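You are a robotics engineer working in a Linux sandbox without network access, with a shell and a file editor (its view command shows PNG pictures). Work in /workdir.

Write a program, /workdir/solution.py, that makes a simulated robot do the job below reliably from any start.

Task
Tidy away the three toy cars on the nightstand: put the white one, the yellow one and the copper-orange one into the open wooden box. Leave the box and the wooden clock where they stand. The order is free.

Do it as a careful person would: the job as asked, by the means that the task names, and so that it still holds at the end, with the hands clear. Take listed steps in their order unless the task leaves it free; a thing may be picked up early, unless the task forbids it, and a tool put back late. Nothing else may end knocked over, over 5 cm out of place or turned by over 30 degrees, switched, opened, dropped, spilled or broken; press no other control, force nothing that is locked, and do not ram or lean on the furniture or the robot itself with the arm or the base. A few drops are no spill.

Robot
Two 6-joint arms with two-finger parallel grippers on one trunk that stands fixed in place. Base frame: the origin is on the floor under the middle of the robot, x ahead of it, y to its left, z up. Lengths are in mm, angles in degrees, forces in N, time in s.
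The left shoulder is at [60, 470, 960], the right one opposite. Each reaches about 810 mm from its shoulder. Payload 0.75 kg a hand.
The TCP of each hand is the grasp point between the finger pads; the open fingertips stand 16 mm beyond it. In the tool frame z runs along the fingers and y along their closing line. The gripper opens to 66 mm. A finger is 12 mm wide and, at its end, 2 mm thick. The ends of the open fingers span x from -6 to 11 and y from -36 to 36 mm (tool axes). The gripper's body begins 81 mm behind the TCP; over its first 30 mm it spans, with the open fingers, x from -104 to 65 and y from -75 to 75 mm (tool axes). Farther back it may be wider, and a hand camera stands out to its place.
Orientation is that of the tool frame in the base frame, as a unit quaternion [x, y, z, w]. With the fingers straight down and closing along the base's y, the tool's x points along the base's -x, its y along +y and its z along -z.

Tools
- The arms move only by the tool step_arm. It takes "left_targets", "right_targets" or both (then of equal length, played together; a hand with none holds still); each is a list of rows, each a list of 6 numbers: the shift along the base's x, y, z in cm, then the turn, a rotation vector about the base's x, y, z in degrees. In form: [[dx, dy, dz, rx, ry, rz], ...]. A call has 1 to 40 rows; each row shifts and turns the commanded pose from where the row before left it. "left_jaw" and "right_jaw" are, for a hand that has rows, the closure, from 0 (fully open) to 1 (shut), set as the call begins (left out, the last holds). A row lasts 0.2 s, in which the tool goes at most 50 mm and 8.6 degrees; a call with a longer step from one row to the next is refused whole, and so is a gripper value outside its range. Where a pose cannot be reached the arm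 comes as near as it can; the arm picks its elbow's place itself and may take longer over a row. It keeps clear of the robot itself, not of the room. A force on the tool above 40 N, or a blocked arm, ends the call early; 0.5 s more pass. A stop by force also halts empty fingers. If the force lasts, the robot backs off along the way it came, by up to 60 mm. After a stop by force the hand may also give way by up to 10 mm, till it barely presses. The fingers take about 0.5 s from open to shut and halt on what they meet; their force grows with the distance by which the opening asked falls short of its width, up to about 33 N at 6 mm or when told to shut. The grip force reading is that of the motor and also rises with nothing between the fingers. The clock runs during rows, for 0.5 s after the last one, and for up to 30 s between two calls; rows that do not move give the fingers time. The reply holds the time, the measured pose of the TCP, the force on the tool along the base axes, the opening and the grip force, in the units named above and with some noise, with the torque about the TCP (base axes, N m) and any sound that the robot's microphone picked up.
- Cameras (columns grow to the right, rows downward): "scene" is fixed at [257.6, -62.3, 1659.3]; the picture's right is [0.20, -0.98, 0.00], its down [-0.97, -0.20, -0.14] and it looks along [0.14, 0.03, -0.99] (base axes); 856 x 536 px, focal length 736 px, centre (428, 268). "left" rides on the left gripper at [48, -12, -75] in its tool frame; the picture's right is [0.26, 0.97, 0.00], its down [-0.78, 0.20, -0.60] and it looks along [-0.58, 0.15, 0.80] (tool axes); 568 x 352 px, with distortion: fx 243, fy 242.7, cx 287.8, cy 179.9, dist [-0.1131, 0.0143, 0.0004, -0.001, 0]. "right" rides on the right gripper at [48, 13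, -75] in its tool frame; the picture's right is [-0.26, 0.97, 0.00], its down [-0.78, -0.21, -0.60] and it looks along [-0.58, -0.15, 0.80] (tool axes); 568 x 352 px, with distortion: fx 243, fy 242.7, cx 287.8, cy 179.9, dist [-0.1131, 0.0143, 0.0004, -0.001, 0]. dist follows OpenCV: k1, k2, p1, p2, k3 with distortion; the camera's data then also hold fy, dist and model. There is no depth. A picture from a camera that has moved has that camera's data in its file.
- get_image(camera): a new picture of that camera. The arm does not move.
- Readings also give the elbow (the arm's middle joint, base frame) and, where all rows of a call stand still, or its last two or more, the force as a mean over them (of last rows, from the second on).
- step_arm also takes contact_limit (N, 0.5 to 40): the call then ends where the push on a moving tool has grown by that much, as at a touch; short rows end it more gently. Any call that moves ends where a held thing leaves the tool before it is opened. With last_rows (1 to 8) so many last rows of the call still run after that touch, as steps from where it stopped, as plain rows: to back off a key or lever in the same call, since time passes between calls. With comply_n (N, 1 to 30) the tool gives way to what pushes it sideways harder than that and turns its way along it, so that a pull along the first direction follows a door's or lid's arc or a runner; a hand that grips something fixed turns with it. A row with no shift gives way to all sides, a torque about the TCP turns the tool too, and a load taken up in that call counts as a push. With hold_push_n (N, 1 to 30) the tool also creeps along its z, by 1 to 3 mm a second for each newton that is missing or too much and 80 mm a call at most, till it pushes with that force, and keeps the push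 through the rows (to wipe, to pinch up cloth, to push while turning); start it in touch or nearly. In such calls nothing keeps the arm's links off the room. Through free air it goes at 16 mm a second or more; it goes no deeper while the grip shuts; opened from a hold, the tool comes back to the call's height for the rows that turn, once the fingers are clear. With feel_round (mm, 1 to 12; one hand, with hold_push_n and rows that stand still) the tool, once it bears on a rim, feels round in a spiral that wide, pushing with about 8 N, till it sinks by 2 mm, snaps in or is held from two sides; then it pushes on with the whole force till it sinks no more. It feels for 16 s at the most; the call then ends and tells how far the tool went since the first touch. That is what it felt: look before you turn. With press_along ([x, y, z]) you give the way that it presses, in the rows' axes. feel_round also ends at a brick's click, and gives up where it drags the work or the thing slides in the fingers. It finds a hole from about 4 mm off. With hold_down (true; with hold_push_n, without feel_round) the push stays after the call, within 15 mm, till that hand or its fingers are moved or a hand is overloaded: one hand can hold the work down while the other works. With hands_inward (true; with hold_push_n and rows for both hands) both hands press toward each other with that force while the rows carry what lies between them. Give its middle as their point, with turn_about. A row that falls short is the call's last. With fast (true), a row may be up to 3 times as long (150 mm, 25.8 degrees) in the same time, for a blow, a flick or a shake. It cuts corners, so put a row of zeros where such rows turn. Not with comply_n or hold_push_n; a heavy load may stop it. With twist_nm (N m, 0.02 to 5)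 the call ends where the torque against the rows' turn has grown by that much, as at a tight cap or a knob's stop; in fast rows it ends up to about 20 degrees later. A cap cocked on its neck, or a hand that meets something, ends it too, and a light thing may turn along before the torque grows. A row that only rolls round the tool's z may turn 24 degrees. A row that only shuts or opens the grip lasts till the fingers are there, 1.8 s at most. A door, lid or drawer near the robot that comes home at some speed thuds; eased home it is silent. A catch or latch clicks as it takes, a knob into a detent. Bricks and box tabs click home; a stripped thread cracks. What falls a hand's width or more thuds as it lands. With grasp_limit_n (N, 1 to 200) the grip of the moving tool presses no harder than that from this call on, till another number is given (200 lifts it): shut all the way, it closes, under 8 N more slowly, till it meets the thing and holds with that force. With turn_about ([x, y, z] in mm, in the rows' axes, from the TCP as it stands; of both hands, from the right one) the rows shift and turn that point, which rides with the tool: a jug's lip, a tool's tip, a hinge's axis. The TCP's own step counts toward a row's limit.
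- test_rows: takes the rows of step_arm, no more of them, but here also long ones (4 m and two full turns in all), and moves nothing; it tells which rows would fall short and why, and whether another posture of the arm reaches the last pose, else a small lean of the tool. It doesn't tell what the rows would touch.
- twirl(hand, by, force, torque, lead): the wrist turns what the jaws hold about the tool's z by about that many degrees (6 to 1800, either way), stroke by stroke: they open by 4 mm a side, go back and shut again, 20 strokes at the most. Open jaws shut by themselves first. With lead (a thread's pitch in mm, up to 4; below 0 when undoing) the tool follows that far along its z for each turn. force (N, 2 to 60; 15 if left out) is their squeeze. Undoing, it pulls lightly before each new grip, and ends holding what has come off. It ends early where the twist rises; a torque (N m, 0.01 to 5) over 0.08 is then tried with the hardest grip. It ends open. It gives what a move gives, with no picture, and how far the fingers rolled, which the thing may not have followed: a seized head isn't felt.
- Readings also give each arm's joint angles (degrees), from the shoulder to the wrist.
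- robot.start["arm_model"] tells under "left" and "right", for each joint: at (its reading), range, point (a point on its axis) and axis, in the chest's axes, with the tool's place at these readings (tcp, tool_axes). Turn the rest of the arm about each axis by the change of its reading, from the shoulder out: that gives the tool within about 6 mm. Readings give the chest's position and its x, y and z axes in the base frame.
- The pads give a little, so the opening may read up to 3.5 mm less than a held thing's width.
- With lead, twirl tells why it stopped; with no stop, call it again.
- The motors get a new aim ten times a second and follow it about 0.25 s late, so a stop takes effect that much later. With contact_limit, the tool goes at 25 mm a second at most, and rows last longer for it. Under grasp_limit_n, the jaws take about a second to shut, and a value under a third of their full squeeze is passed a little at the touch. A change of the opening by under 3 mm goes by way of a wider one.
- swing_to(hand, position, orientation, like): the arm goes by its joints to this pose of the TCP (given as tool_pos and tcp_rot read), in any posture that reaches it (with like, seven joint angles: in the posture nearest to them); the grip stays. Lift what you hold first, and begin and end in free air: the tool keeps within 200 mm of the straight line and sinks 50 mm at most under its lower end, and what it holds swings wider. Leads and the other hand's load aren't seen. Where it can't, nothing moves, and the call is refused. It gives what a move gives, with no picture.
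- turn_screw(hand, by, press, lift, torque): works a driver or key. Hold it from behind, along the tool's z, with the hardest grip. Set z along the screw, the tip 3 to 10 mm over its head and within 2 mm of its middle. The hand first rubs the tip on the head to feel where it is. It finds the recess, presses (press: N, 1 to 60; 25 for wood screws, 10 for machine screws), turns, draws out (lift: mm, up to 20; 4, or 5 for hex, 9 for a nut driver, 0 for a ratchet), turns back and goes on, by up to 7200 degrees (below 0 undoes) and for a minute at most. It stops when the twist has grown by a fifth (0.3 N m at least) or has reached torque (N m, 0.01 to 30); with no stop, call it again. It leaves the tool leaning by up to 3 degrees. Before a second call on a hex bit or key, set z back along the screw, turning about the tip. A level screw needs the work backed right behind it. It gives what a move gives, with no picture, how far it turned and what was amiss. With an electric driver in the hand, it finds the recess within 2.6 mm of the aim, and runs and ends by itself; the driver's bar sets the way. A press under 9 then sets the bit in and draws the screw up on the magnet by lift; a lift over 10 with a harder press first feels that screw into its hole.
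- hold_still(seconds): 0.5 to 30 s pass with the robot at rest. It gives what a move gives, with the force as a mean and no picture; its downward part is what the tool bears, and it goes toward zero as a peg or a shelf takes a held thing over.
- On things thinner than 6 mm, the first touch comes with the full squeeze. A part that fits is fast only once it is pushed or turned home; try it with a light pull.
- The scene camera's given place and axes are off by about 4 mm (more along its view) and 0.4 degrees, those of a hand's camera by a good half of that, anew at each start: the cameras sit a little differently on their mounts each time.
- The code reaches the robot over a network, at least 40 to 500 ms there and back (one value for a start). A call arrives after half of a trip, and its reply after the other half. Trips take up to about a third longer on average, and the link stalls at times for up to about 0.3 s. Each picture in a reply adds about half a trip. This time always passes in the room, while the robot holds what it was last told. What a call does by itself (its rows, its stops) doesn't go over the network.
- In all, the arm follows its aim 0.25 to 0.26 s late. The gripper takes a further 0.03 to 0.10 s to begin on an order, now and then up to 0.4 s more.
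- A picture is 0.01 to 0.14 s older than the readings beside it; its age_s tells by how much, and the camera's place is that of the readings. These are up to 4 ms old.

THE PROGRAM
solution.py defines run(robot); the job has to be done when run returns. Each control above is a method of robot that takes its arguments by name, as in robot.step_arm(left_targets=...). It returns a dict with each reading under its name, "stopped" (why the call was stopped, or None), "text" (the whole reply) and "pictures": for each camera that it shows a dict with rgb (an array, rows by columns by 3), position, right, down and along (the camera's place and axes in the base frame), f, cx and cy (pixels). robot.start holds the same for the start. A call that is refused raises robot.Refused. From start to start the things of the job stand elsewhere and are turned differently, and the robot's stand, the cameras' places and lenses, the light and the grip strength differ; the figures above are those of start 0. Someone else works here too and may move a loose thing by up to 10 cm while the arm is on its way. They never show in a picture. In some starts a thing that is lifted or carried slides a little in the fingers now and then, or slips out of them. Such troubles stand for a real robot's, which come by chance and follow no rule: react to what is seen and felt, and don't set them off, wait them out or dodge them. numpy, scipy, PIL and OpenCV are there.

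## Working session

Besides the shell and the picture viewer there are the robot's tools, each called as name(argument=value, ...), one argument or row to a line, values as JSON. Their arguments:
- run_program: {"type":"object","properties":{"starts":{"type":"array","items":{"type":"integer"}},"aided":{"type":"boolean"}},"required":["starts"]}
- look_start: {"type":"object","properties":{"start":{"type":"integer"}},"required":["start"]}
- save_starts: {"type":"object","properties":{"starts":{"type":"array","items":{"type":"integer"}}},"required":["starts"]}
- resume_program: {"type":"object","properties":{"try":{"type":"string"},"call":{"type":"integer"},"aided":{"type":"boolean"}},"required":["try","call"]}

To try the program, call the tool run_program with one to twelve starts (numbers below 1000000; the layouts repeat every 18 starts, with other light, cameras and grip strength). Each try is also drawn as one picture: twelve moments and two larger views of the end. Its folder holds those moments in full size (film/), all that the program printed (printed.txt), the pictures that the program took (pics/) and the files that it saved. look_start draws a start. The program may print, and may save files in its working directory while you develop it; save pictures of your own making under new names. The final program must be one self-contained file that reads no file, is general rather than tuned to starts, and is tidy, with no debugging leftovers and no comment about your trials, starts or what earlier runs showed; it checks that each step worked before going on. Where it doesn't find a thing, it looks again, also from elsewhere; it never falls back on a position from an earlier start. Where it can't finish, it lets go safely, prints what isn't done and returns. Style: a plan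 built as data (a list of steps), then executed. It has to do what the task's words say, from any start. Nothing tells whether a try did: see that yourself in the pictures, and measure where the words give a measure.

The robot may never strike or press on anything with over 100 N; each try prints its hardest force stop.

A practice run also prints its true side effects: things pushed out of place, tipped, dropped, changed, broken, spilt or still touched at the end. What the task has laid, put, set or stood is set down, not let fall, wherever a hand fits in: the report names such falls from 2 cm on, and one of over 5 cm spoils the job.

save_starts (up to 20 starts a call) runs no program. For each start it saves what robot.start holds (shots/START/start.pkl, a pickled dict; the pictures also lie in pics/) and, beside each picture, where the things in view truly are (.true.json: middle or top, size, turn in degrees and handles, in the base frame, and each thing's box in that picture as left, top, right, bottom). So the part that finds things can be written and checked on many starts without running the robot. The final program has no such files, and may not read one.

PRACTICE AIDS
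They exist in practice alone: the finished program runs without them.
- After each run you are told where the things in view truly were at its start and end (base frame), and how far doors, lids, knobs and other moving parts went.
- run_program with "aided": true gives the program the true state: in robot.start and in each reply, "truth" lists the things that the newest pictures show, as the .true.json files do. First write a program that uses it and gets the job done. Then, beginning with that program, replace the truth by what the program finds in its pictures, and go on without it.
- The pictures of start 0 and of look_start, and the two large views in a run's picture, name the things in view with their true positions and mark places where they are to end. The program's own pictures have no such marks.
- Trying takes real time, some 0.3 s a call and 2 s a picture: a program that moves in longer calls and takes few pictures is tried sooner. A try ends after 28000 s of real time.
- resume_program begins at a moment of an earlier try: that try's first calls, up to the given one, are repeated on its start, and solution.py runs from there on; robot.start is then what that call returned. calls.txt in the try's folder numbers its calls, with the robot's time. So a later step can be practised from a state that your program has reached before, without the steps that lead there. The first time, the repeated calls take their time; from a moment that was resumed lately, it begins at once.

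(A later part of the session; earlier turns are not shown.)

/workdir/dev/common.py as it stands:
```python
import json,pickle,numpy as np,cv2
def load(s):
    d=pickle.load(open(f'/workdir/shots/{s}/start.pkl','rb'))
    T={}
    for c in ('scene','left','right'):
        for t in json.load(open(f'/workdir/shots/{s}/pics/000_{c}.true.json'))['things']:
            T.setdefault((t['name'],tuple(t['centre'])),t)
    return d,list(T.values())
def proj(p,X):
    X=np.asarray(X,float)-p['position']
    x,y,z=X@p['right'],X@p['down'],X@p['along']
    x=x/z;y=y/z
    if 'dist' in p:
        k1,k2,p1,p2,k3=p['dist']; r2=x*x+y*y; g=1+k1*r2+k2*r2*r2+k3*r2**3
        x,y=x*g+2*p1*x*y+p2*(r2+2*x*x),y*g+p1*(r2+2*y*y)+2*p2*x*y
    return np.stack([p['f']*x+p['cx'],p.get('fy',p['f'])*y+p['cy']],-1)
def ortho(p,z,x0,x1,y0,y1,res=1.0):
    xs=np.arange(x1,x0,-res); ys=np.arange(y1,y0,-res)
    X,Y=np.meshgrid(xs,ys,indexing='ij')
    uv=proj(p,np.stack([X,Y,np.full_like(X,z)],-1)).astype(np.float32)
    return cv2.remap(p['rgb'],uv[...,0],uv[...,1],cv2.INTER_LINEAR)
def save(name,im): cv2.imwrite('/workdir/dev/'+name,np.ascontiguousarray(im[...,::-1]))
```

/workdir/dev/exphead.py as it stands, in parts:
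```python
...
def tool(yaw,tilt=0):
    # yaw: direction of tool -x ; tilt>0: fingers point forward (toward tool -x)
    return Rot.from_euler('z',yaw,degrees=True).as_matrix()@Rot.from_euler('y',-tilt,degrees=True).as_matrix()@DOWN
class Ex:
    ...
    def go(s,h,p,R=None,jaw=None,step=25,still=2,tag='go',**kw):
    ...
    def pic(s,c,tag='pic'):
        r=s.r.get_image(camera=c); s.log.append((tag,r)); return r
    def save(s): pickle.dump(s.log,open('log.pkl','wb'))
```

```bash
cd /workdir; ls runs/002_start3 runs/002_start3/pics runs/002_start3/film; head -48 runs/002_start3/printed.txt | cut -c1-400 | grep -v '^right_\|^chest'; head -8 runs/002_start3/calls.txt | cut -c1-200
```

```text
runs/002_start3:
calls.txt
film
film.png
log.pkl
pics
printed.txt
solution.py

runs/002_start3/film:
00_0s.png
01_3s.png
02_10s.png
03_17s.png
04_19s.png
05_26s.png
06_40s.png
07_46s.png
08_46s.png
09_52s.png
10_52s.png
11_52s.png

runs/002_start3/pics:
000_left.json
000_left.png
000_right.json
000_right.png
000_scene.json
000_scene.png
002_scene.json
002_scene.png
012_scene.json
012_scene.png
028_scene.json
028_scene.png
032_scene.json
032_scene.png
['Refused', 'start']
go t 2.8 stop None pos [296.8 122.1 896.6] err [-3.2  2.1 -3.4] [ 0.6  0.7 -0.2] F [8.6, -13.3, 0.8] gap 66.1 0.1 []
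t: 2.8
left_tool_pos: [296.8, 122.1, 896.6]
left_tcp_rot: [0.002, 1.0, 0.005, -0.006]
left_force: [8.6, -13.3, 0.8]
left_mean force: [8.39, -13.73, 0.25]
left_wrist_torque: [0.41, 0.18, -0.01]
left_finger_gap: 66.1
left_grip_force: 0.1
left_joint angles: [55.6, 18.7, 0.0, 96.6, 0.3, 65.5, 55.3]
left_elbow: [142.5, 345.0, 1225.9]
left joints allow a turn about the tool's z of: [230.0, -120.0]
dict_keys(['stopped', 'text', 't', 'left_tool_pos', 'left_tcp_rot', 'left_force', 'left_mean force', 'left_wrist_torque', 'left_finger_gap', 'left_grip_force', 'left_joint angles', 'left_elbow', 'right_tool_pos', 'right_tcp_rot', 'right_force', 'right_mean force', 'right_wrist_torque', 'right_finger_gap', 'right_grip_force', 'right_joint angles', 'right_elbow', "left joints allow a turn about the 
dict_keys(['stopped', 'text', 'taken', 'truth', 'pictures']) taken
jaw0.35 t 5.6 stop None pos [296.8 122.6 896.2] err [-3.2  2.6 -3.8] [ 0.5  0.7 -0.2] F [7.3, -12.8, 0.5] gap 42.7 0.0 []
jaw0.6 t 7.7 stop None pos [296.6 123.3 895.9] err [-3.4  3.3 -4.1] [ 0.6  0.7 -0.2] F [8.8, -12.3, -1.4] gap 26.1 0.1 []
jaw1.0 t 9.9 stop None pos [296.6 123.5 896. ] err [-3.4  3.5 -4. ] [ 0.6  0.7 -0.2] F [4.6, -7.9, -2.1] gap 0.0 26.1 []
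jaw0.0 t 12.3 stop None pos [296.5 123.7 896.2] err [-3.5  3.7 -3.8] [ 0.5  0.7 -0.2] F [5.1, -8.7, -0.6] gap 66.1 0.0 []
c1 t 15.0 stop None pos [413.9  64.  833.2] err [-6.1  4.   3.2] [-0.3 -0.  -0.4] F [-16.6, 18.3, -0.2] gap 66.1 0.0 []
c2 t 16.8 stop None pos [424.1  53.5 792.1] err [-5.9  5.5  2.1] [-0.   0.2 -0.3] F [-16.8, 19.5, 3.0] gap 66.1 0.0 []
c3 t 18.6 stop None pos [426.   51.3 764.6] err [-4.   3.3  4.6] [-0.5 -0.  -0.2] F [3.1, -2.8, 3.8] gap 66.1 0.0 []
c4 t 20.8 stop None pos [425.9  51.6 749.8] err [-4.1  3.6  4.8] [-0.5 -0.  -0.2] F [-1.1, 0.4, 4.1] gap 66.1 0.1 []
c5 t 22.9 stop None pos [414.1  58.  753.1] err [ -5.9  10.  -16.9] [ 1.4  1.  -0.4] F [8.0, -11.6, -7.8] gap 66.1 0.1 []
c6 t 25.9 stop None pos [415.4  51.7 771.2] err [-4.6  3.7  1.2] [ 0.1 -0.2  0.5] F [-26.3, 23.4, 4.2] gap 66.1 0.0 []
c7 t 30.1 stop None pos [412.4  27.8 762. ] err [ -7.6   7.8 -18. ] [ 1.4  2.8 -0.6] F [15.4, -15.5, -7.4] gap 66.1 0.1 []
c8 t 32.2 stop None pos [325.6  50.8 769.9] err [ -4.4  10.8 -10.1] [1.1 2.3 0.2] F [-3.9, 6.5, -4.6] gap 66.1 0.1 []
touch t 34.0 stop stopped in row 4 (left hand): the force on the tool changed by as much as was asked; the commanded pose now lies on the row's line, as far along as the tool got pos [327.2  47.2 770.2] err [-2.8  7.2 80.2] [0.2 1.7 0.2] F [3.0, -4.7, -0.3] gap 66.1 0.1 []
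t: 34.0
left_tool_pos: [327.2, 47.2, 770.2]
left_tcp_rot: [0.572, 0.82, -0.007, -0.013]
left_force: [3.0, -4.7, -0.3]
left_wrist_torque: [-0.09, 0.03, 0.04]
left_finger_gap: 66.1
left_grip_force: 0.1
left_joint angles: [57.2, 44.3, 0.0, 78.7, 1.6, 58.1, -13.5]
left_elbow: [197.2, 257.9, 1132.2]
1 2.8 s step_arm
2 3.2 s get_image
3 5.6 s step_arm
4 7.7 s step_arm
5 9.9 s step_arm
6 12.3 s step_arm
7 15.0 s step_arm
8 16.8 s step_arm
```

View /workdir/runs/002_start3/film.png

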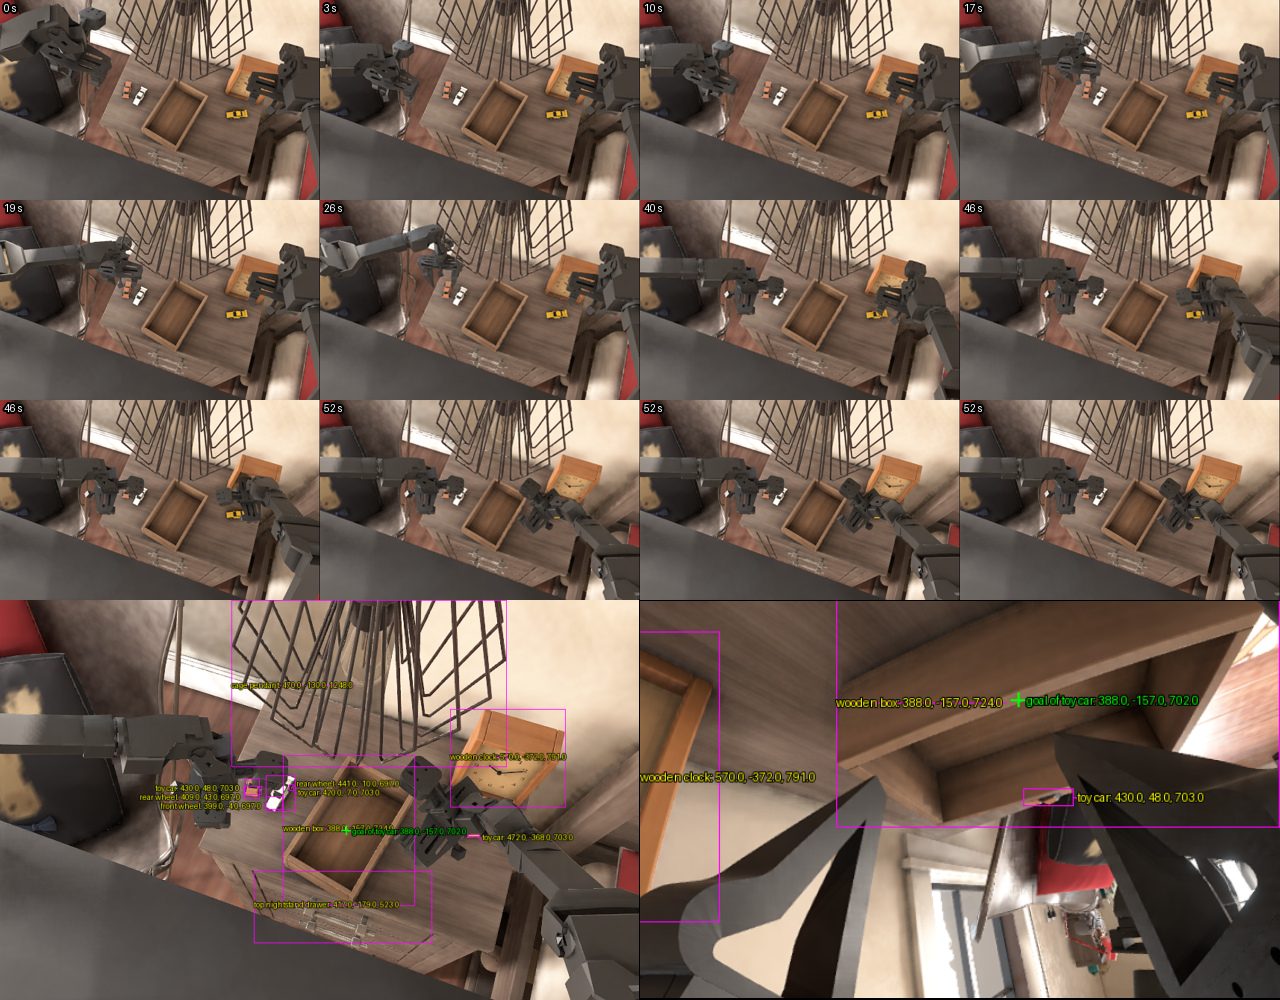

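```bash
cd /workdir; cat dev/exphead.py > solution.py; cat >> solution.py <<'E'
def run(robot):
    e=Ex(robot)
    def gp(h,*a,**k):
        e.go(h,*a,**k); e.pic(h,'pic_'+k['tag'])
    try:
        e.go('left',[300,120,900],tool(0))
        for j in (0.2,0.35,0.6,1.0,0.0):
            gp('left',[300,120,900],jaw=j,still=4,tag=f'jaw{j}')
        gp('left',[420,60,830],tool(12),tag='c1')
        gp('left',[433,44,790],tool(12),tag='c2')
        gp('left',[433,44,760],tool(12),tag='c3')
        gp('left',[433,44,735],tool(12),tag='c4')
        gp('left',[420,48,780],tool(12,25),tag='c5')
        gp('left',[420,48,770],tool(12,-25),tag='c6')
        gp('left',[420,0,790],tool(-70,25),tag='c7')
        gp('left',[330,40,790],tool(-70,0),tag='c8')
        e.go('left',[330,40,745],tool(-70,0),tag='pre')
        for k in range(12):
            e.go('left',[330,40,725-4*k],tool(-70,0),tag=f'd{725-4*k}',still=3)
        e.go('left',[330,40,790],tool(-70,0),tag='up')
        e.go('left',[330,40,740],tool(-70,0),tag='pre')
        r=e.go('left',[330,40,680],tool(-70,0),tag='touch',step=3,still=0,contact_limit=6); print(r['text'][-200:])
        r=e.go('left',[330,40,680],tool(-70,0),tag='zero',still=2)
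        r=e.go('left',[330,40,780],tool(-70,0),tag='up100',still=2)
        gp('right',[400,-380,900],tool(0),tag='r0')
        gp('right',[450,-368,800],tool(60),tag='r1')
        gp('right',[472,-368,760],tool(113),tag='r2')
        gp('right',[476,-368,735],tool(113),tag='r2b')
        gp('right',[472,-368,780],tool(113,30),tag='r3')
        gp('right',[400,-250,830],tool(70,30),tag='r4')
        gp('right',[370,-170,810],tool(70,15),tag='r5')
        gp('right',[370,-170,810],tool(-10,0),tag='r6')
        e.pic('scene')
    finally: e.save()
E
```

```text
(no output)
```

run_program(
  starts=[3],
  aided=true,
)

```text
start 3: the program ran to its end; ended at 103 s after 62 calls; force stops 1, the hardest at 40 N; side effects: pendant is still touched; picture: runs/003_start3/film.png
truly, at the start (base frame, mm): toy car middle [420.0, -7.0, 703.0], turned 172.0 degrees; wooden box middle [388.0, -157.0, 724.0], turned -102.0 degrees; toy car middle [430.0, 48.0, 703.0], turned 12.0 degrees; toy car middle [472.0, -368.0, 703.0], turned 113.0 degrees; wooden clock middle [570.0, -372.0, 791.0], turned -90.0 degrees; cage pendant middle [470.0, -130.0, 1248.0], turned -90.0 degrees; front wheel middle [464.0, -349.0, 697.0], turned to 0.0 degrees (shut 0.0, open 360.0); rear wheel middle [480.0, -387.0, 697.0], turned to 0.0 degrees (shut 0.0, open 360.0); rear wheel middle [409.0, 43.0, 697.0], turned to -0.0 degrees (shut 0.0, open 360.0); front wheel middle [399.0, -4.0, 697.0], turned to 0.0 degrees (shut 0.0, open 360.0); front wheel middle [451.0, 53.0, 697.0], turned to -0.0 degrees (shut 0.0, open 360.0); rear wheel middle [441.0, -10.0, 697.0], turned to 0.0 degrees (shut 0.0, open 360.0)
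truly, at the end (base frame, mm): toy car middle [420.0, -7.0, 703.0], turned 172.0 degrees; wooden box middle [388.0, -157.0, 724.0], turned -102.0 degrees; toy car middle [507.0, 65.0, 703.0], turned 12.0 degrees; toy car middle [472.0, -368.0, 703.0], turned 113.0 degrees; front wheel middle [399.0, -4.0, 697.0], turned to 0.0 degrees (shut 0.0, open 360.0); rear wheel middle [441.0, -10.0, 697.0], turned to 0.0 degrees (shut 0.0, open 360.0); rear wheel middle [487.0, 60.0, 697.0], turned to 756.5 degrees (shut 0.0, open 360.0); front wheel middle [528.0, 69.0, 697.0], turned to 761.3 degrees (shut 0.0, open 360.0); rear wheel middle [480.0, -387.0, 697.0], turned to 0.0 degrees (shut 0.0, open 360.0); wooden clock middle [570.0, -372.0, 791.0], turned -89.0 degrees; top nightstand drawer middle [417.0, -179.0, 523.0], slid to -0.0 (shut 0.0, open 250.0); cage pendant middle [481.0, -123.0, 1248.0], turned -92.0 degrees
truly, parts that move: front wheel turns from 0 (shut) to 360 (open) degrees: 0 at the start, 0 to 0 on the way, 0 at the end; rear wheel turns from 0 (shut) to 360 (open) degrees: 0 at the start, 0 to 0 on the way, 0 at the end; rear wheel turns from 0 (shut) to 360 (open) degrees: -0 at the start, -0 to -0 on the way, -0 at the end; front wheel turns from 0 (shut) to 360 (open) degrees: 0 at the start, 0 to 0 on the way, 0 at the end; front wheel turns from 0 (shut) to 360 (open) degrees: -0 at the start, -0 to -0 on the way, -0 at the end; rear wheel turns from 0 (shut) to 360 (open) degrees: 0 at the start, 0 to 0 on the way, 0 at the end; top nightstand drawer slides from 0 (shut) to 250 (open) mm: -0 at the start, -0 to -0 on the way, -0 at the end; rear wheel turns from 0 (shut) to 360 (open) degrees: 756.5 at the start, 756.5 to 756.5 on the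 way, 756.5 at the end
26.8  47.  707.1] err [-3.2  7.  14.1] [0.2 1.4 1.2] F [-13.3, 19.5, 22.2] gap 65.5 0.0 []
d689 t 60.8 stop None pos [327.2  46.8 707.1] err [-2.8  6.8 18.1] [0.  1.4 1.5] F [-13.2, 19.4, 27.5] gap 65.2 0.0 []
d685 t 62.2 stop stopped in row 3 (left hand): the force on the tool passed its limit at 40 N (the readings are from after the stop); the commanded pose is now the measured one pos [327.   46.5 707.1] err [-3.   6.5 22.1] [0.  1.4 2.3] F [0.9, -3.9, 2.8] gap 65.3 0.0 []
d681 t 63.9 stop None pos [327.   46.5 707.1] err [-3.   6.5 26.1] [0.  1.4 2.2] F [4.1, -8.0, 5.9] gap 65.8 0.1 []
up t 66.3 stop None pos [325.2  47.8 796.3] err [-4.8  7.8  6.3] [1.6 2.3 1.6] F [-2.4, 2.9, -9.1] gap 66.1 0.0 []
pre t 68.0 stop None pos [329.4  41.8 769.7] err [-0.6  1.8 29.7] [-0.6  1.   1.7] F [0.6, -1.2, 5.0] gap 66.1 0.2 []
touch t 71.5 stop stopped in row 13 (left hand): the force on the tool changed by as much as was asked; the commanded pose now lies on the row's line, as far along as the tool got pos [327.   45.2 736. ] err [-3.   5.2 56. ] [0.1 1.5 1.8] F [-0.2, -0.2, -2.1] gap 66.1 0.0 []
]
stops so far: 1, the hardest at 40 N
stopped in row 13 (left hand): the force on the tool changed by as much as was asked; the commanded pose now lies on the row's line, as far along as the tool got
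zero t 73.1 stop None pos [327.   45.9 735.5] err [-3.   5.9 55.5] [0.3 1.4 1.8] F [5.6, -9.0, -3.0] gap 66.1 0.0 []
up100 t 75.3 stop None pos [325.8  46.8 821.8] err [-4.2  6.8 41.8] [1.6 2.3 1.4] F [-2.4, 2.7, -8.5] gap 66.1 0.1 []
r0 t 77.5 stop None pos [ 401.5 -380.4  906.7] err [ 1.5 -0.4  6.7] [ 0.1 -0.5  0. ] F [3.7, 0.3, 6.4] gap 66.0 0.1 []
r1 t 81.3 stop None pos [ 445.8 -368.7  801.4] err [-4.2 -0.7  1.4] [0.7 0.9 0. ] F [-13.3, -2.6, 3.6] gap 66.0 0.0 []
r2 t 84.9 stop None pos [ 467.4 -369.2  760.4] err [-4.6 -1.2  0.4] [0.5 1.6 0.1] F [-12.1, -2.1, 3.9] gap 66.0 0.0 []
r2b t 87.3 stop None pos [ 470.8 -368.6  735.5] err [-5.2 -0.6  0.5] [0.4 1.8 0.1] F [-9.2, -2.2, 5.0] gap 66.0 0.1 []
r3 t 90.3 stop None pos [ 468.7 -367.9  781.9] err [-3.3  0.1  1.9] [0.5 1.3 0.6] F [-15.5, 0.3, 4.4] gap 66.0 0.0 []
r4 t 93.7 stop None pos [ 398.1 -251.4  823.1] err [-1.9 -1.4 -6.9] [0.3 1.6 0.3] F [13.4, 3.3, -6.3] gap 66.0 0.0 []
r5 t 96.6 stop None pos [ 368.9 -174.7  811.6] err [-1.1 -4.7  1.6] [ 0.3  0.5 -0.3] F [-10.6, -9.5, 1.5] gap 66.0 0.1 []
r6 t 101.0 stop None pos [ 368.1 -172.6  811.2] err [-1.9 -2.6  1.2] [-0.2 -0.6  0. ] F [-10.7, -10.8, 1.3] gap 66.0 0.1 []
```

```bash
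cd /workdir; grep ' t ' runs/003_start3/printed.txt | cut -c1-170 | sed -n 7,26p; cat > dev/sheet.py <<'E'
import pickle,sys,numpy as np,cv2
log=pickle.load(open(sys.argv[1],'rb')); tags=sys.argv[2:]
ims=[]
for t,r in log:
    if t[4:] in tags:
        im=list(r['pictures'].values())[0]['rgb'].copy(); cv2.putText(im,t,(5,20),0,.6,(0,255,0),2); ims.append(im)
while len(ims)%3: ims.append(ims[0]*0)
cv2.imwrite('/workdir/dev/z.png',np.vstack([np.hstack(ims[i:i+3]) for i in range(0,len(ims),3)])[...,::-1])
E
python3 dev/sheet.py runs/003_start3/log.pkl jaw0.0 jaw0.35 jaw1.0 c2 c3 c4 c5 c6 c7 r2b r5 r6
```

```text
c1 t 19.7 stop None pos [415.5  63.2 833.2] err [-4.5  3.2  3.2] [-0.1 -0.  -0.1] F [-12.8, 13.2, 1.4] gap 65.9 0.1 []
c2 t 22.1 stop None pos [427.5  49.5 791.7] err [-5.5  5.5  1.7] [ 0.1  0.2 -0.1] F [-16.2, 18.8, 3.1] gap 65.9 0.1 []
c3 t 24.6 stop None pos [429.9  46.9 766.6] err [-3.1  2.9  6.6] [-0.5 -0.4 -0.1] F [4.7, -5.0, 5.2] gap 65.9 0.0 []
c4 t 26.8 stop None pos [427.9  49.3 737.7] err [-5.1  5.3  2.7] [-0.   0.1  0. ] F [-9.0, 10.7, 5.5] gap 65.9 0.1 []
c5 t 29.6 stop None pos [414.7  58.9 763.3] err [ -5.3  10.9 -16.7] [ 1.5  0.9 -0.5] F [13.0, -19.7, -8.6] gap 65.9 0.1 []
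c6 t 33.3 stop None pos [415.4  52.7 772.4] err [-4.6  4.7  2.4] [ 0.1 -0.2  0.5] F [-26.5, 22.9, 2.6] gap 65.9 0.1 []
c7 t 38.1 stop None pos [414.5   9.6 771.4] err [ -5.5   9.6 -18.6] [ 1.4  2.6 -0.2] F [14.2, -15.0, -7.1] gap 65.9 0.0 []
c8 t 40.9 stop None pos [326.1  50.3 775.9] err [ -3.9  10.3 -14.1] [1.6 2.3 0.2] F [1.3, 0.7, -7.5] gap 65.9 0.0 []
pre t 43.3 stop None pos [328.7  43.2 752.3] err [-1.3  3.2  7.3] [-0.4  1.1  0.4] F [3.8, -5.3, 4.1] gap 65.9 0.2 []
d725 t 45.0 stop None pos [328.   44.2 730.8] err [-2.   4.2  5.8] [-0.4  1.1  0.2] F [3.3, -5.4, 4.6] gap 65.9 0.0 []
d721 t 46.8 stop None pos [327.6  44.7 727.3] err [-2.4  4.7  6.3] [-0.3  1.2  0.2] F [0.9, -1.5, 6.1] gap 65.9 0.0 []
d717 t 48.5 stop None pos [326.7  46.1 721.8] err [-3.3  6.1  4.8] [0.  1.4 0.2] F [-4.6, 7.8, 5.8] gap 65.9 0.0 []
d713 t 50.3 stop None pos [326.6  46.3 718.1] err [-3.4  6.3  5.1] [0.  1.4 0.2] F [-4.4, 7.1, 6.3] gap 65.9 0.0 []
d709 t 52.1 stop None pos [325.8  47.2 712.8] err [-4.2  7.2  3.8] [0.1 1.6 0.2] F [-8.2, 11.5, 6.7] gap 65.9 0.1 []
d705 t 53.9 stop None pos [325.9  47.1 709.1] err [-4.1  7.1  4.1] [0.1 1.5 0.2] F [-6.7, 10.5, 7.2] gap 65.9 0.1 []
d701 t 55.6 stop None pos [326.1  47.1 707.3] err [-3.9  7.1  6.3] [0.1 1.5 0.4] F [-6.6, 10.5, 10.6] gap 65.8 0.0 []
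d697 t 57.3 stop None pos [326.4  47.  707.2] err [-3.6  7.  10.2] [0.2 1.4 0.8] F [-9.8, 15.8, 15.7] gap 65.4 0.1 []
d693 t 59.0 stop None pos [326.8  47.  707.1] err [-3.2  7.  14.1] [0.2 1.4 1.2] F [-13.3, 19.5, 22.2] gap 65.5 0.0 []
d689 t 60.8 stop None pos [327.2  46.8 707.1] err [-2.8  6.8 18.1] [0.  1.4 1.5] F [-13.2, 19.4, 27.5] gap 65.2 0.0 []
d685 t 62.2 stop stopped in row 3 (left hand): the force on the tool passed its limit at 40 N (the readings are from after the stop); the commanded pose is now the measur
```

View /workdir/dev/z.png

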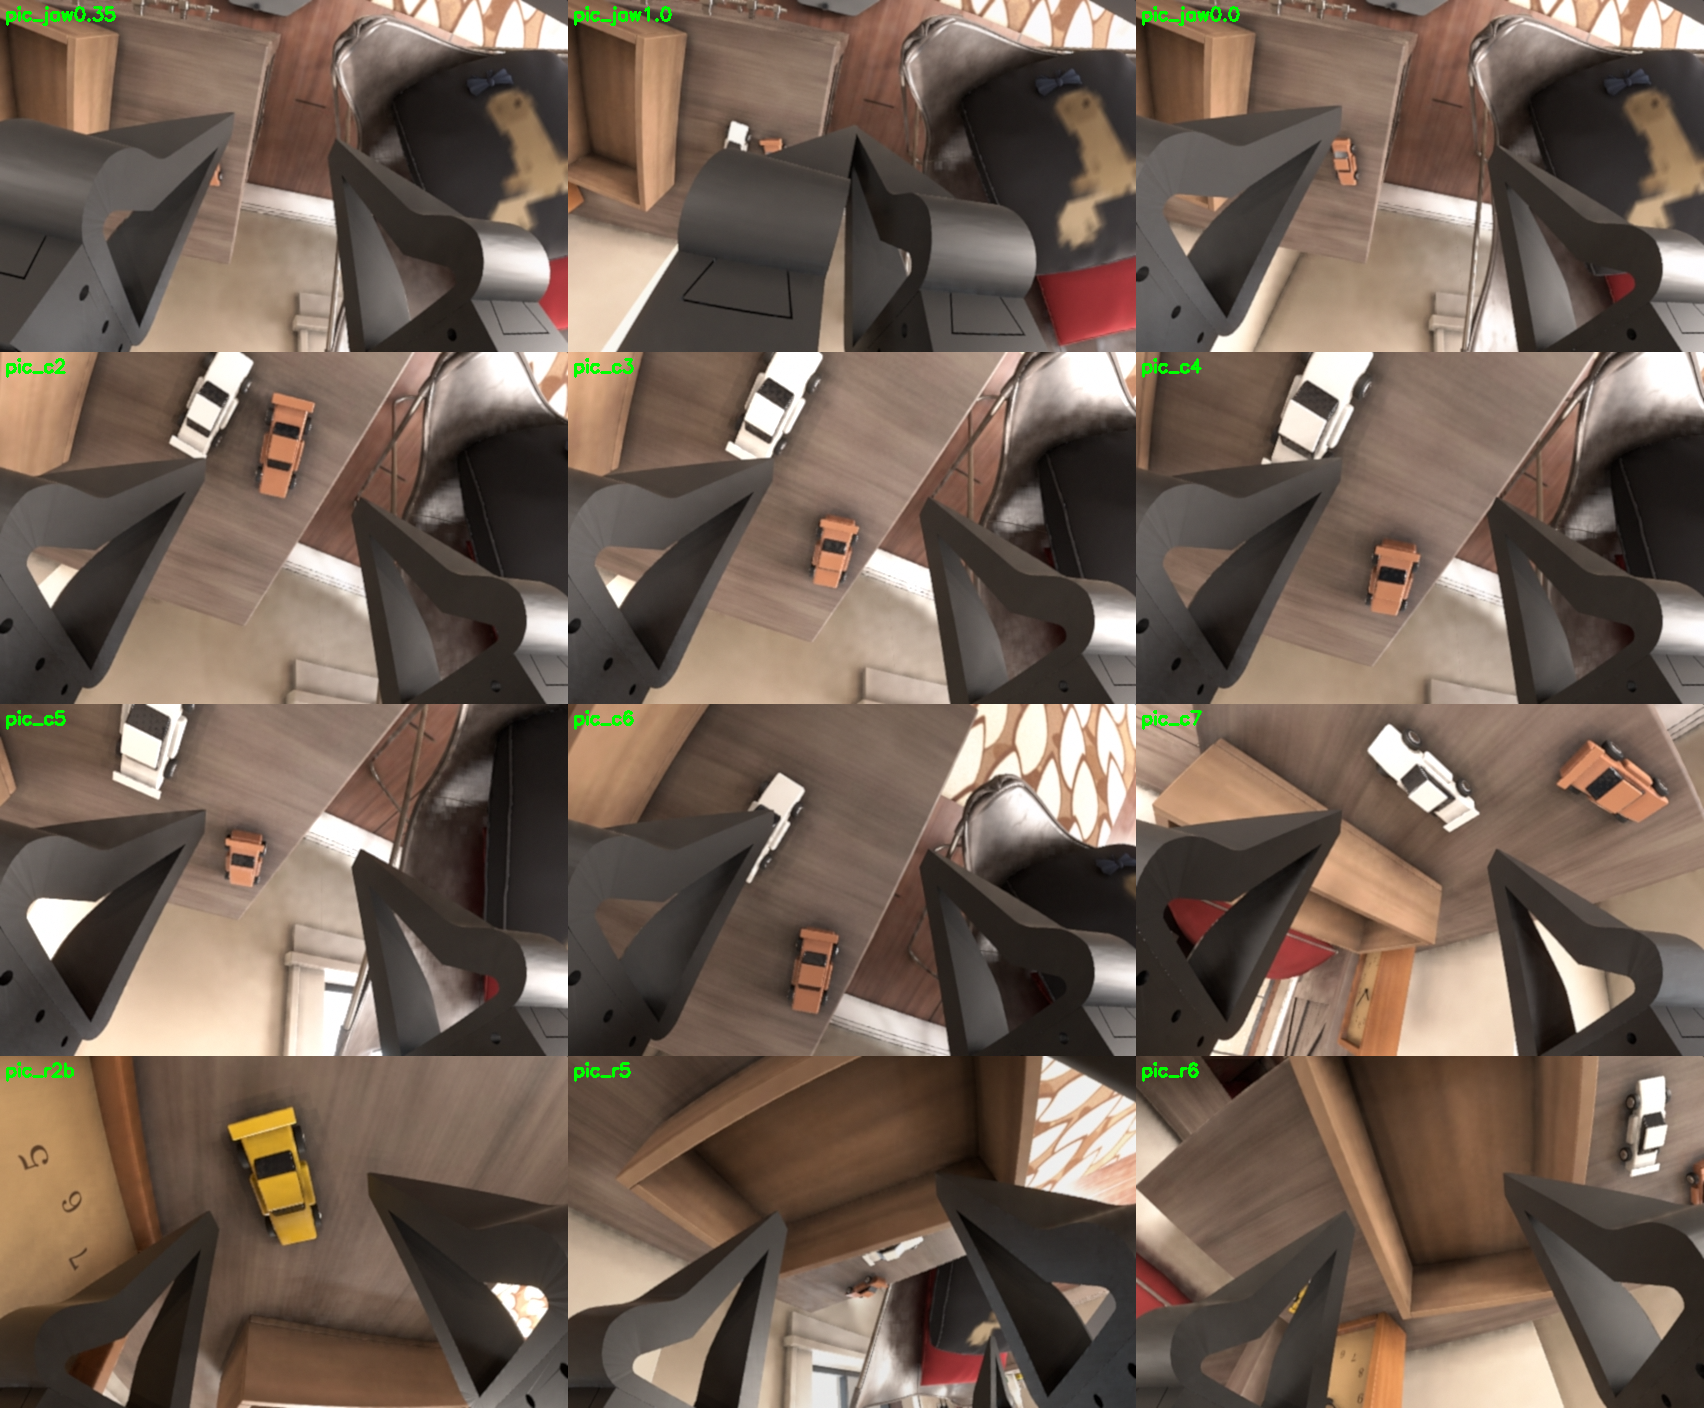

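```bash
cd /workdir/dev; cat > a1.py <<'E'
from common import *
log=dict(pickle.load(open('../runs/003_start3/log.pkl','rb')))
def P(t): return list(log['pic_'+t]['pictures'].values())[0]
def crop(t,x,y,w,h,k):
    p=P(t); im=cv2.resize(p['rgb'],None,fx=k,fy=k,interpolation=cv2.INTER_CUBIC)
    for th in log['pic_'+t]['truth']:
        if th['name']=='toy car':
            a=np.radians(th['yaw']);R=np.array([[np.cos(a),-np.sin(a),0],[np.sin(a),np.cos(a),0],[0,0,1]])
            c=np.array([[36,14,8],[36,-14,8],[-36,-14,8],[-36,14,8]])@R.T+th['centre']
            cv2.polylines(im,[((proj(p,c)+.5)*k-.5).astype(np.int32)],True,(0,255,0),1)
    return im[y*k:(y+h)*k,x*k:(x+w)*k]
save('z.png',np.vstack([np.hstack([crop('r2b',200,20,140,180,5),crop('c2',150,0,175,180,5)]),np.hstack([crop('c7',220,0,315,130,5)])]))
print([ (t['name'],t.get('box')) for t in log['pic_r2b']['truth']])
E
python3 a1.py
```

```text
[('toy car', None), ('wooden box', None), ('toy car', None), ('toy car', None), ('rear wheel', None), ('front wheel', None), ('wooden clock', None), ('front wheel', None), ('rear wheel', None), ('rear wheel', None), ('front wheel', None), ('top nightstand drawer', None), ('cage pendant', None), ('middle nightstand drawer', None)]
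```

View /workdir/dev/z.png

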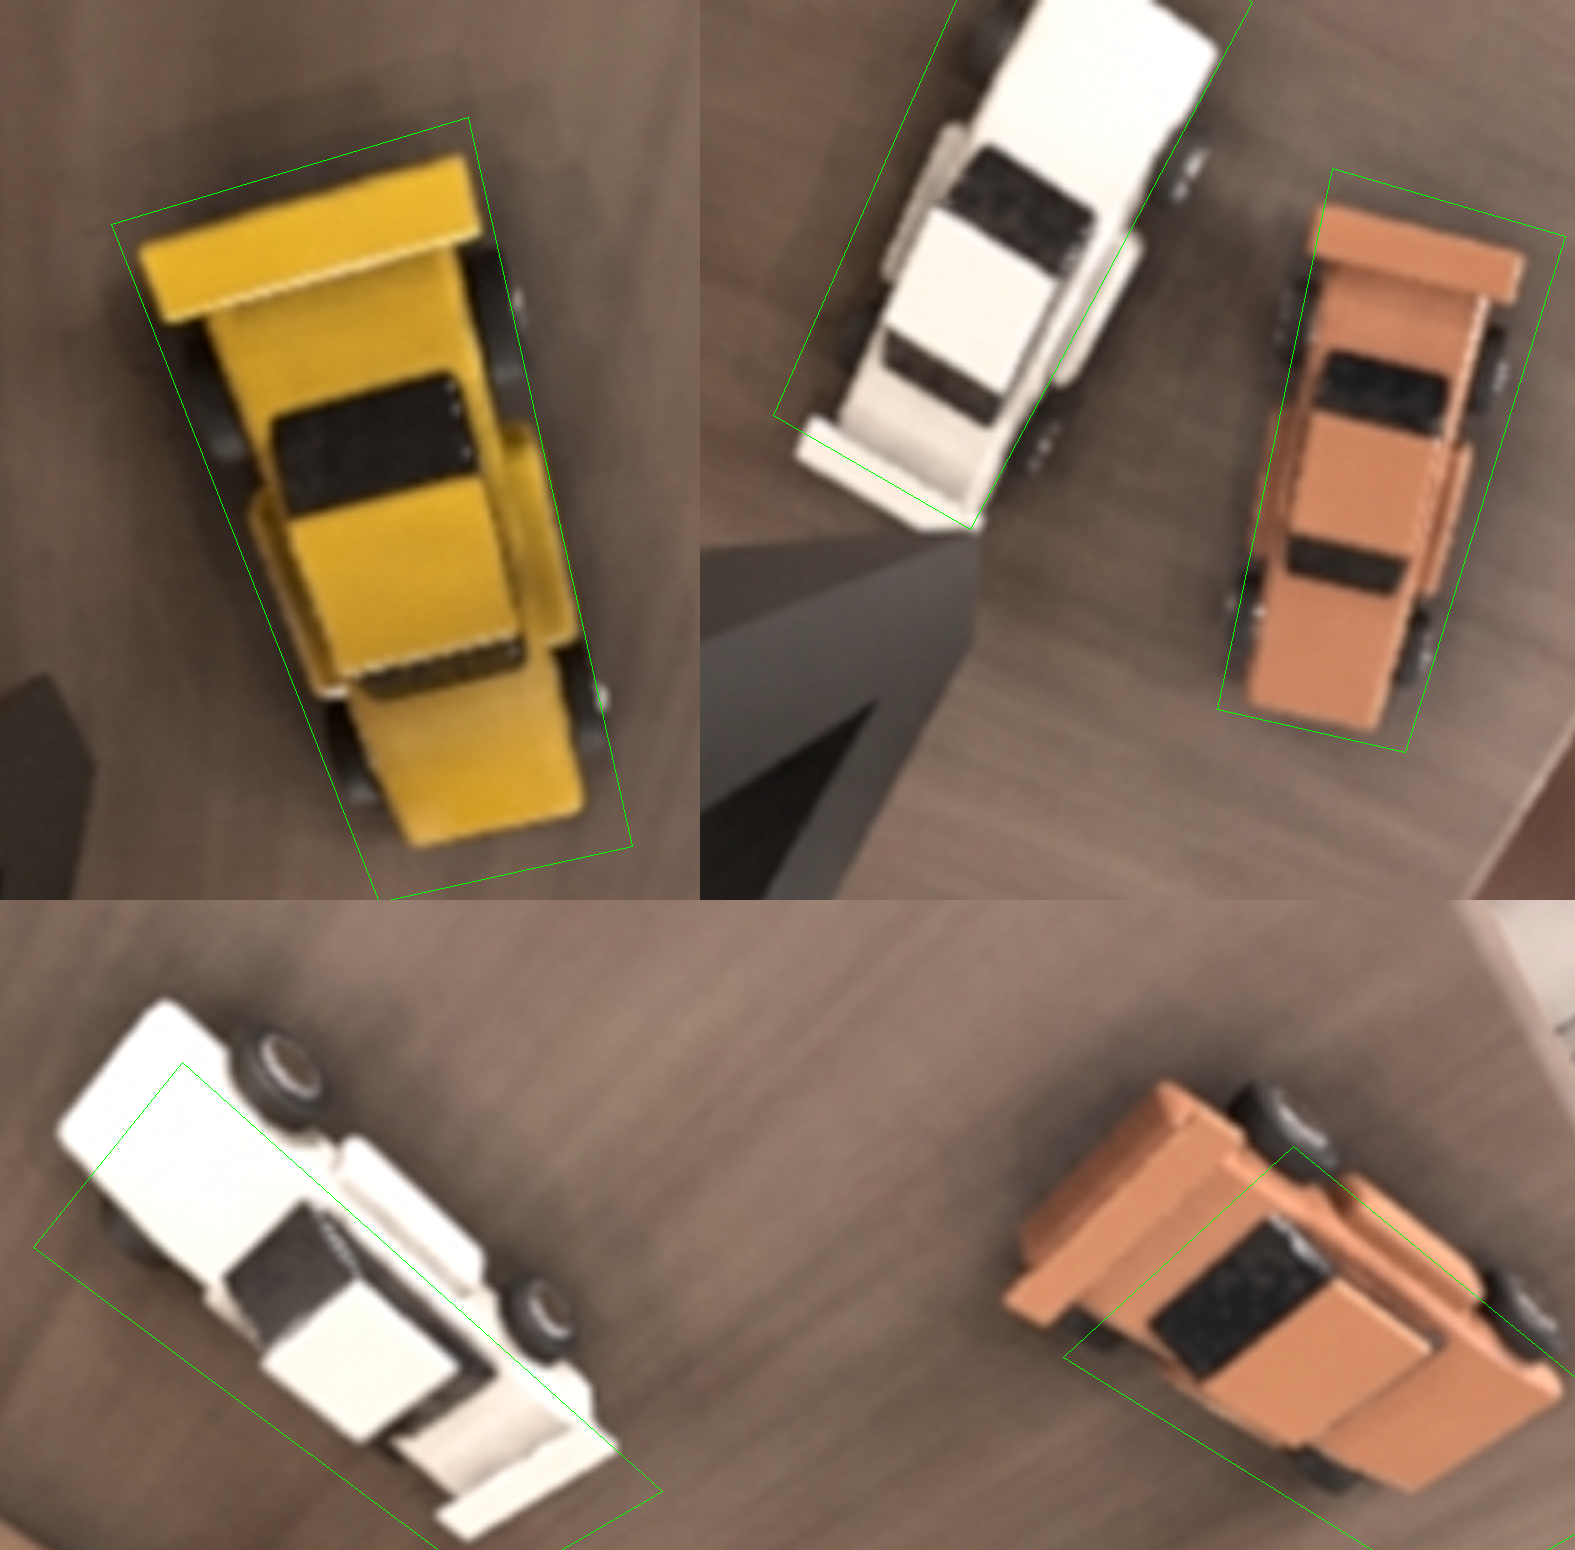

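```bash
cd /workdir/dev; cat > a2.py <<'E'
from common import *
log=dict(pickle.load(open('../runs/003_start3/log.pkl','rb')))
def P(t): return list(log['pic_'+t]['pictures'].values())[0]
ims=[]
for t in ['jaw0.35','jaw1.0']:
    im=P(t)['rgb'][90:]; im=(255*(im/255.)**0.7).astype(np.uint8); im=cv2.resize(im,None,fx=3,fy=3,interpolation=cv2.INTER_CUBIC); ims.append(im)
    print(log[t]['left_finger_gap'])
save('z.png',np.vstack(ims))
E
python3 a2.py
```

```text
42.9
0.1
```

View /workdir/dev/z.png

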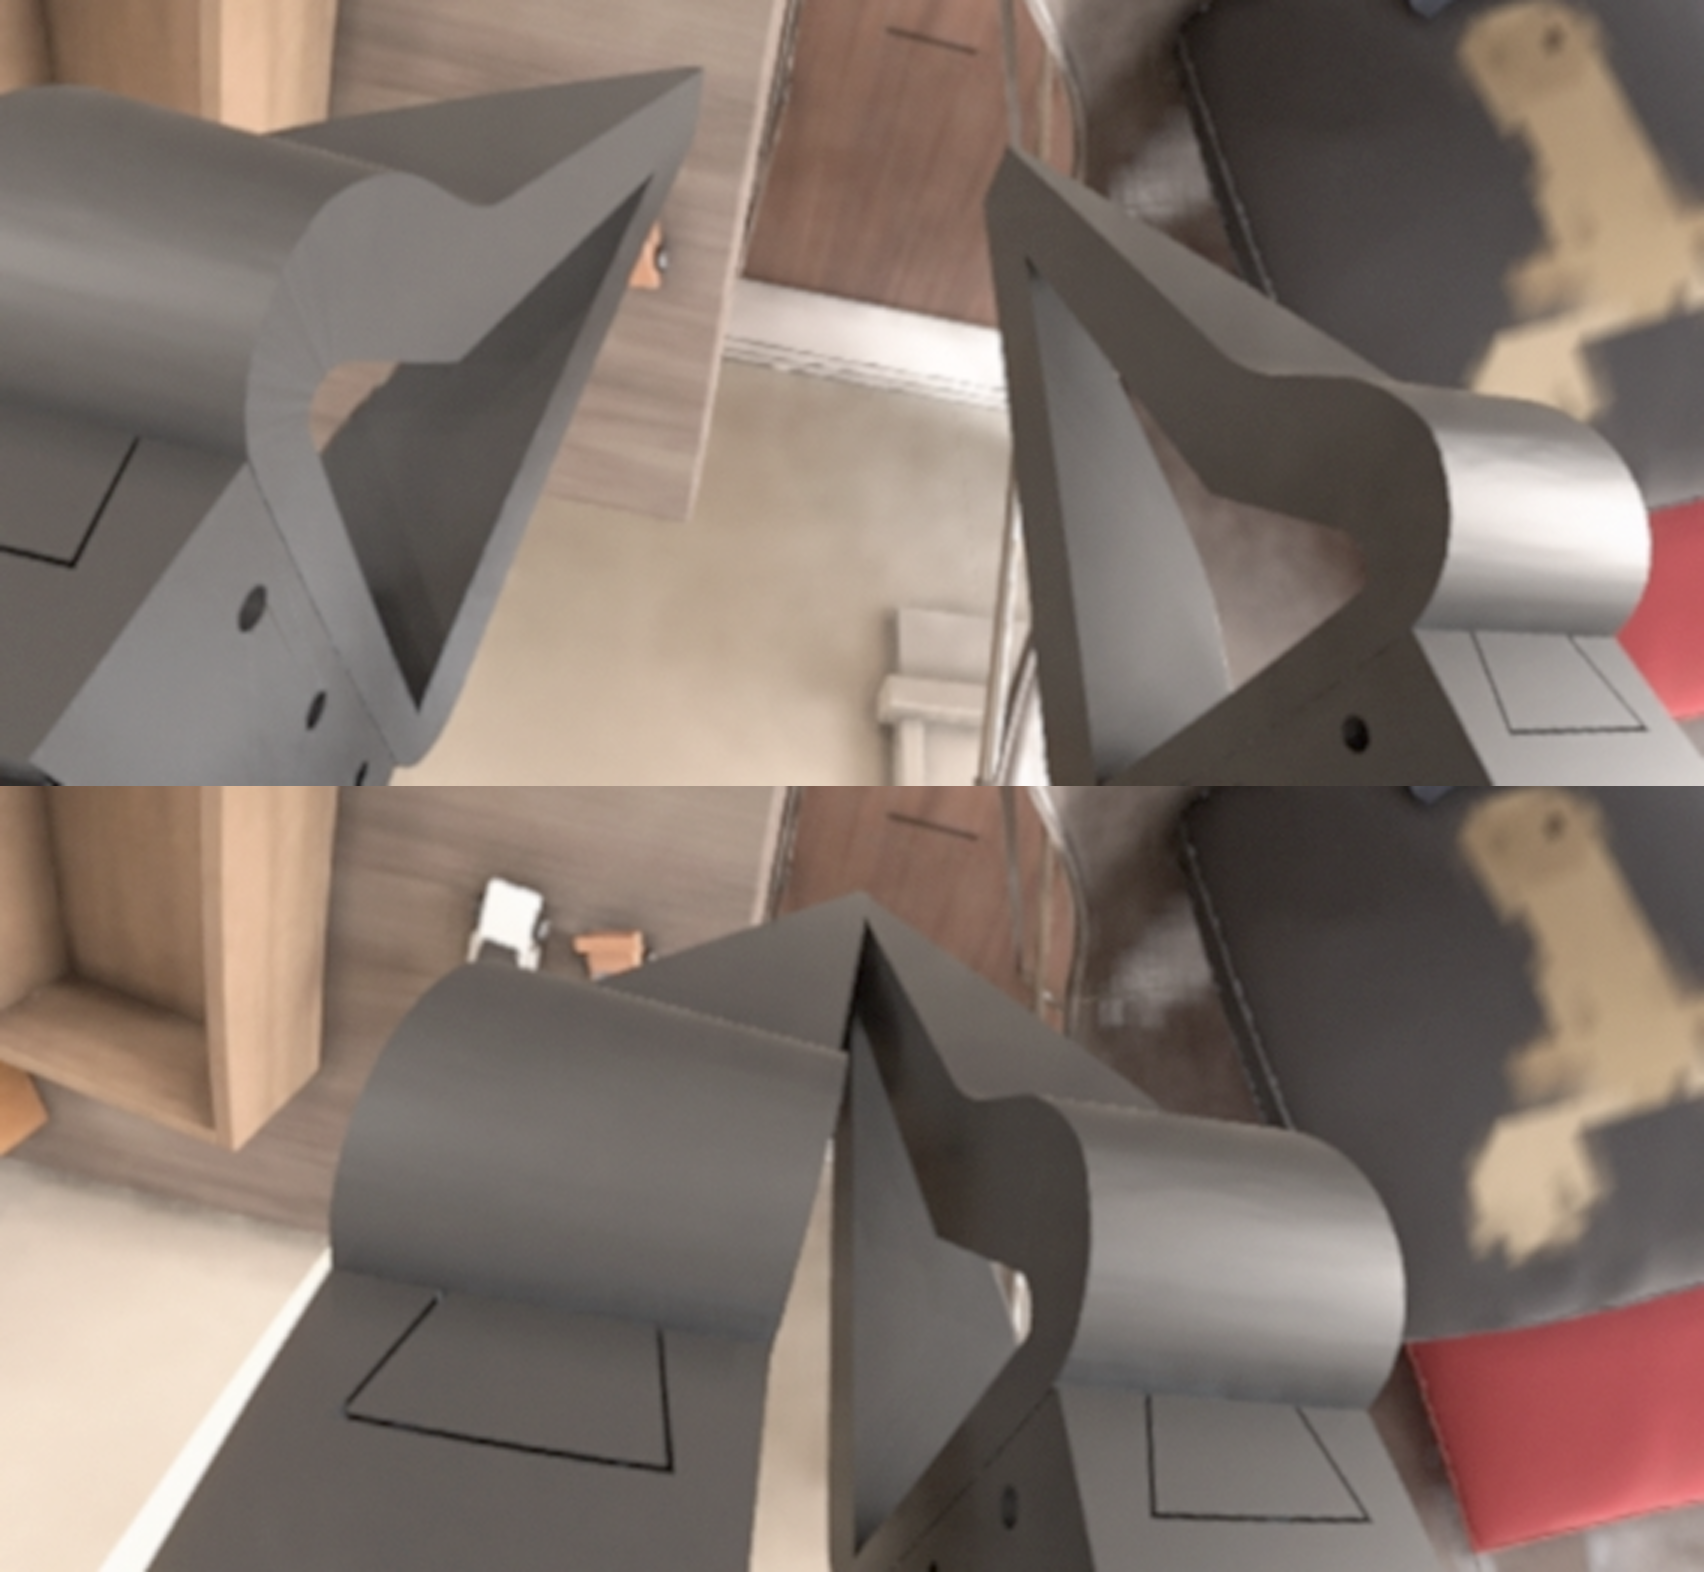

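```bash
cd /workdir/dev; cat > a3.py <<'E'
from common import *
from scipy.spatial.transform import Rotation as Rot
from scipy.optimize import least_squares
log=dict(pickle.load(open('../runs/003_start3/log.pkl','rb')))
def P(t): return list(log['pic_'+t]['pictures'].values())[0]
def toolcam(t,h='left'):
    p=dict(P(t)); R=Rot.from_quat(log[t][h+'_tcp_rot']).as_matrix(); o=np.array(log[t][h+'_tool_pos'])
    p['position']=(p['position']-o)@R
    for k in('right','down','along'):p[k]=p[k]@R
    return p
c=toolcam('jaw0.35'); print(c['position'],c['along'],c['f'],c['cx'],c['cy'],c['dist'])
def uv(u,v): return np.array([(u+.5)/3-.5,((v%786)+.5)/3-.5+90])
pts={'tip+x':[(-1,703,67),(1,1010,145),(1,862,890)],'tip-x':[(-1,697,125),(1,985,205)],
'cylin':[(-1,247,462),(1,1412,630),(1,1057,1385),(-1,770,1345)],'cylout':[(1,1615,637),(1,1367,1410),(-1,332,1267)],
'junc':[(1,1270,375),(1,975,1100),(-1,490,207)],'holetip':[(-1,655,172),(1,1026,256),(1,867,922)],'holebase':[(-1,418,710),(1,857,1555)],'sq':[(1,1645,730),(1,1368,1521),(-1,347,1412)]}
for k,o in pts.items():
    f=least_squares(lambda q:np.concatenate([proj(c,[q[0],s*(q[1]+(21.45 if v<786 else 0)),q[2]])-uv(u,v) for s,u,v in o]),[0,0,-20])
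    print(k,f.x.round(1),np.abs(f.fun).max().round(1))
# outer edge of the front face, on the plane through tip and junction
def ray(u,v):
    K=np.array([[c['f'],0,c['cx']],[0,c['fy'],c['cy']],[0,0,1]]); x,y=cv2.undistortPoints(uv(u,v)[None,None],K,c['dist'])[0,0]
    return c['along']+x*c['right']+y*c['down']
for u,v in[(1400,385),(1200,260),(1160,1112),(600,980),(265,133)]:
    r=ray(u,v)
    for x in (8,12,16,20): 
        t=(x-c['position'][0])/r[0]; print((u,v),(c['position']+t*r).round(1),end=' ')
    print()
E
python3 a3.py
```

```text
[ 46.75618835 -12.72844135 -75.47420508] [-0.57573824  0.15422929  0.80291652] 243.0 287.8 179.9 [-0.1131  0.0143  0.0004 -0.001   0.    ]
tip+x [ 1.3  2.2 31.5] 6.2
tip-x [-13.6   5.1  38.7] 2.2
cylin [ 15.    9.5 -56.2] 19.4
cylout [ 14.1  29.8 -55.6] 7.1
junc [ 16.3   6.9 -35.2] 14.1
holetip [-2.1  3.  11.1] 19.7
holebase [-678986.1  184429.4  220738.3] 3.8
sq [ 14.1  25.8 -62.3] 7.7
(1400, 385) [  8.   60.5 -21.6] (1400, 385) [ 12.   52.9 -27.1] (1400, 385) [ 16.   45.4 -32.7] (1400, 385) [ 20.   37.8 -38.3] 
(1200, 260) [ 8.  40.5 -4.5] (1200, 260) [ 12.   35.  -11.8] (1200, 260) [ 16.   29.5 -19.2] (1200, 260) [ 20.   24.  -26.5] 
(1160, 1112) [  8.   29.  -20.2] (1160, 1112) [ 12.   24.7 -25.9] (1160, 1112) [ 16.   20.4 -31.6] (1160, 1112) [ 20.   16.1 -37.3] 
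(600, 980) [  8.  -27.5 -18.2] (600, 980) [ 12.  -26.  -24.1] (600, 980) [ 16.  -24.5 -30. ] (600, 980) [ 20.  -22.9 -35.9] 
(265, 133) [  8.  -58.1 -19.7] (265, 133) [ 12.  -53.4 -25.5] (265, 133) [ 16.  -48.7 -31.2] (265, 133) [ 20. -44. -37.] 
```

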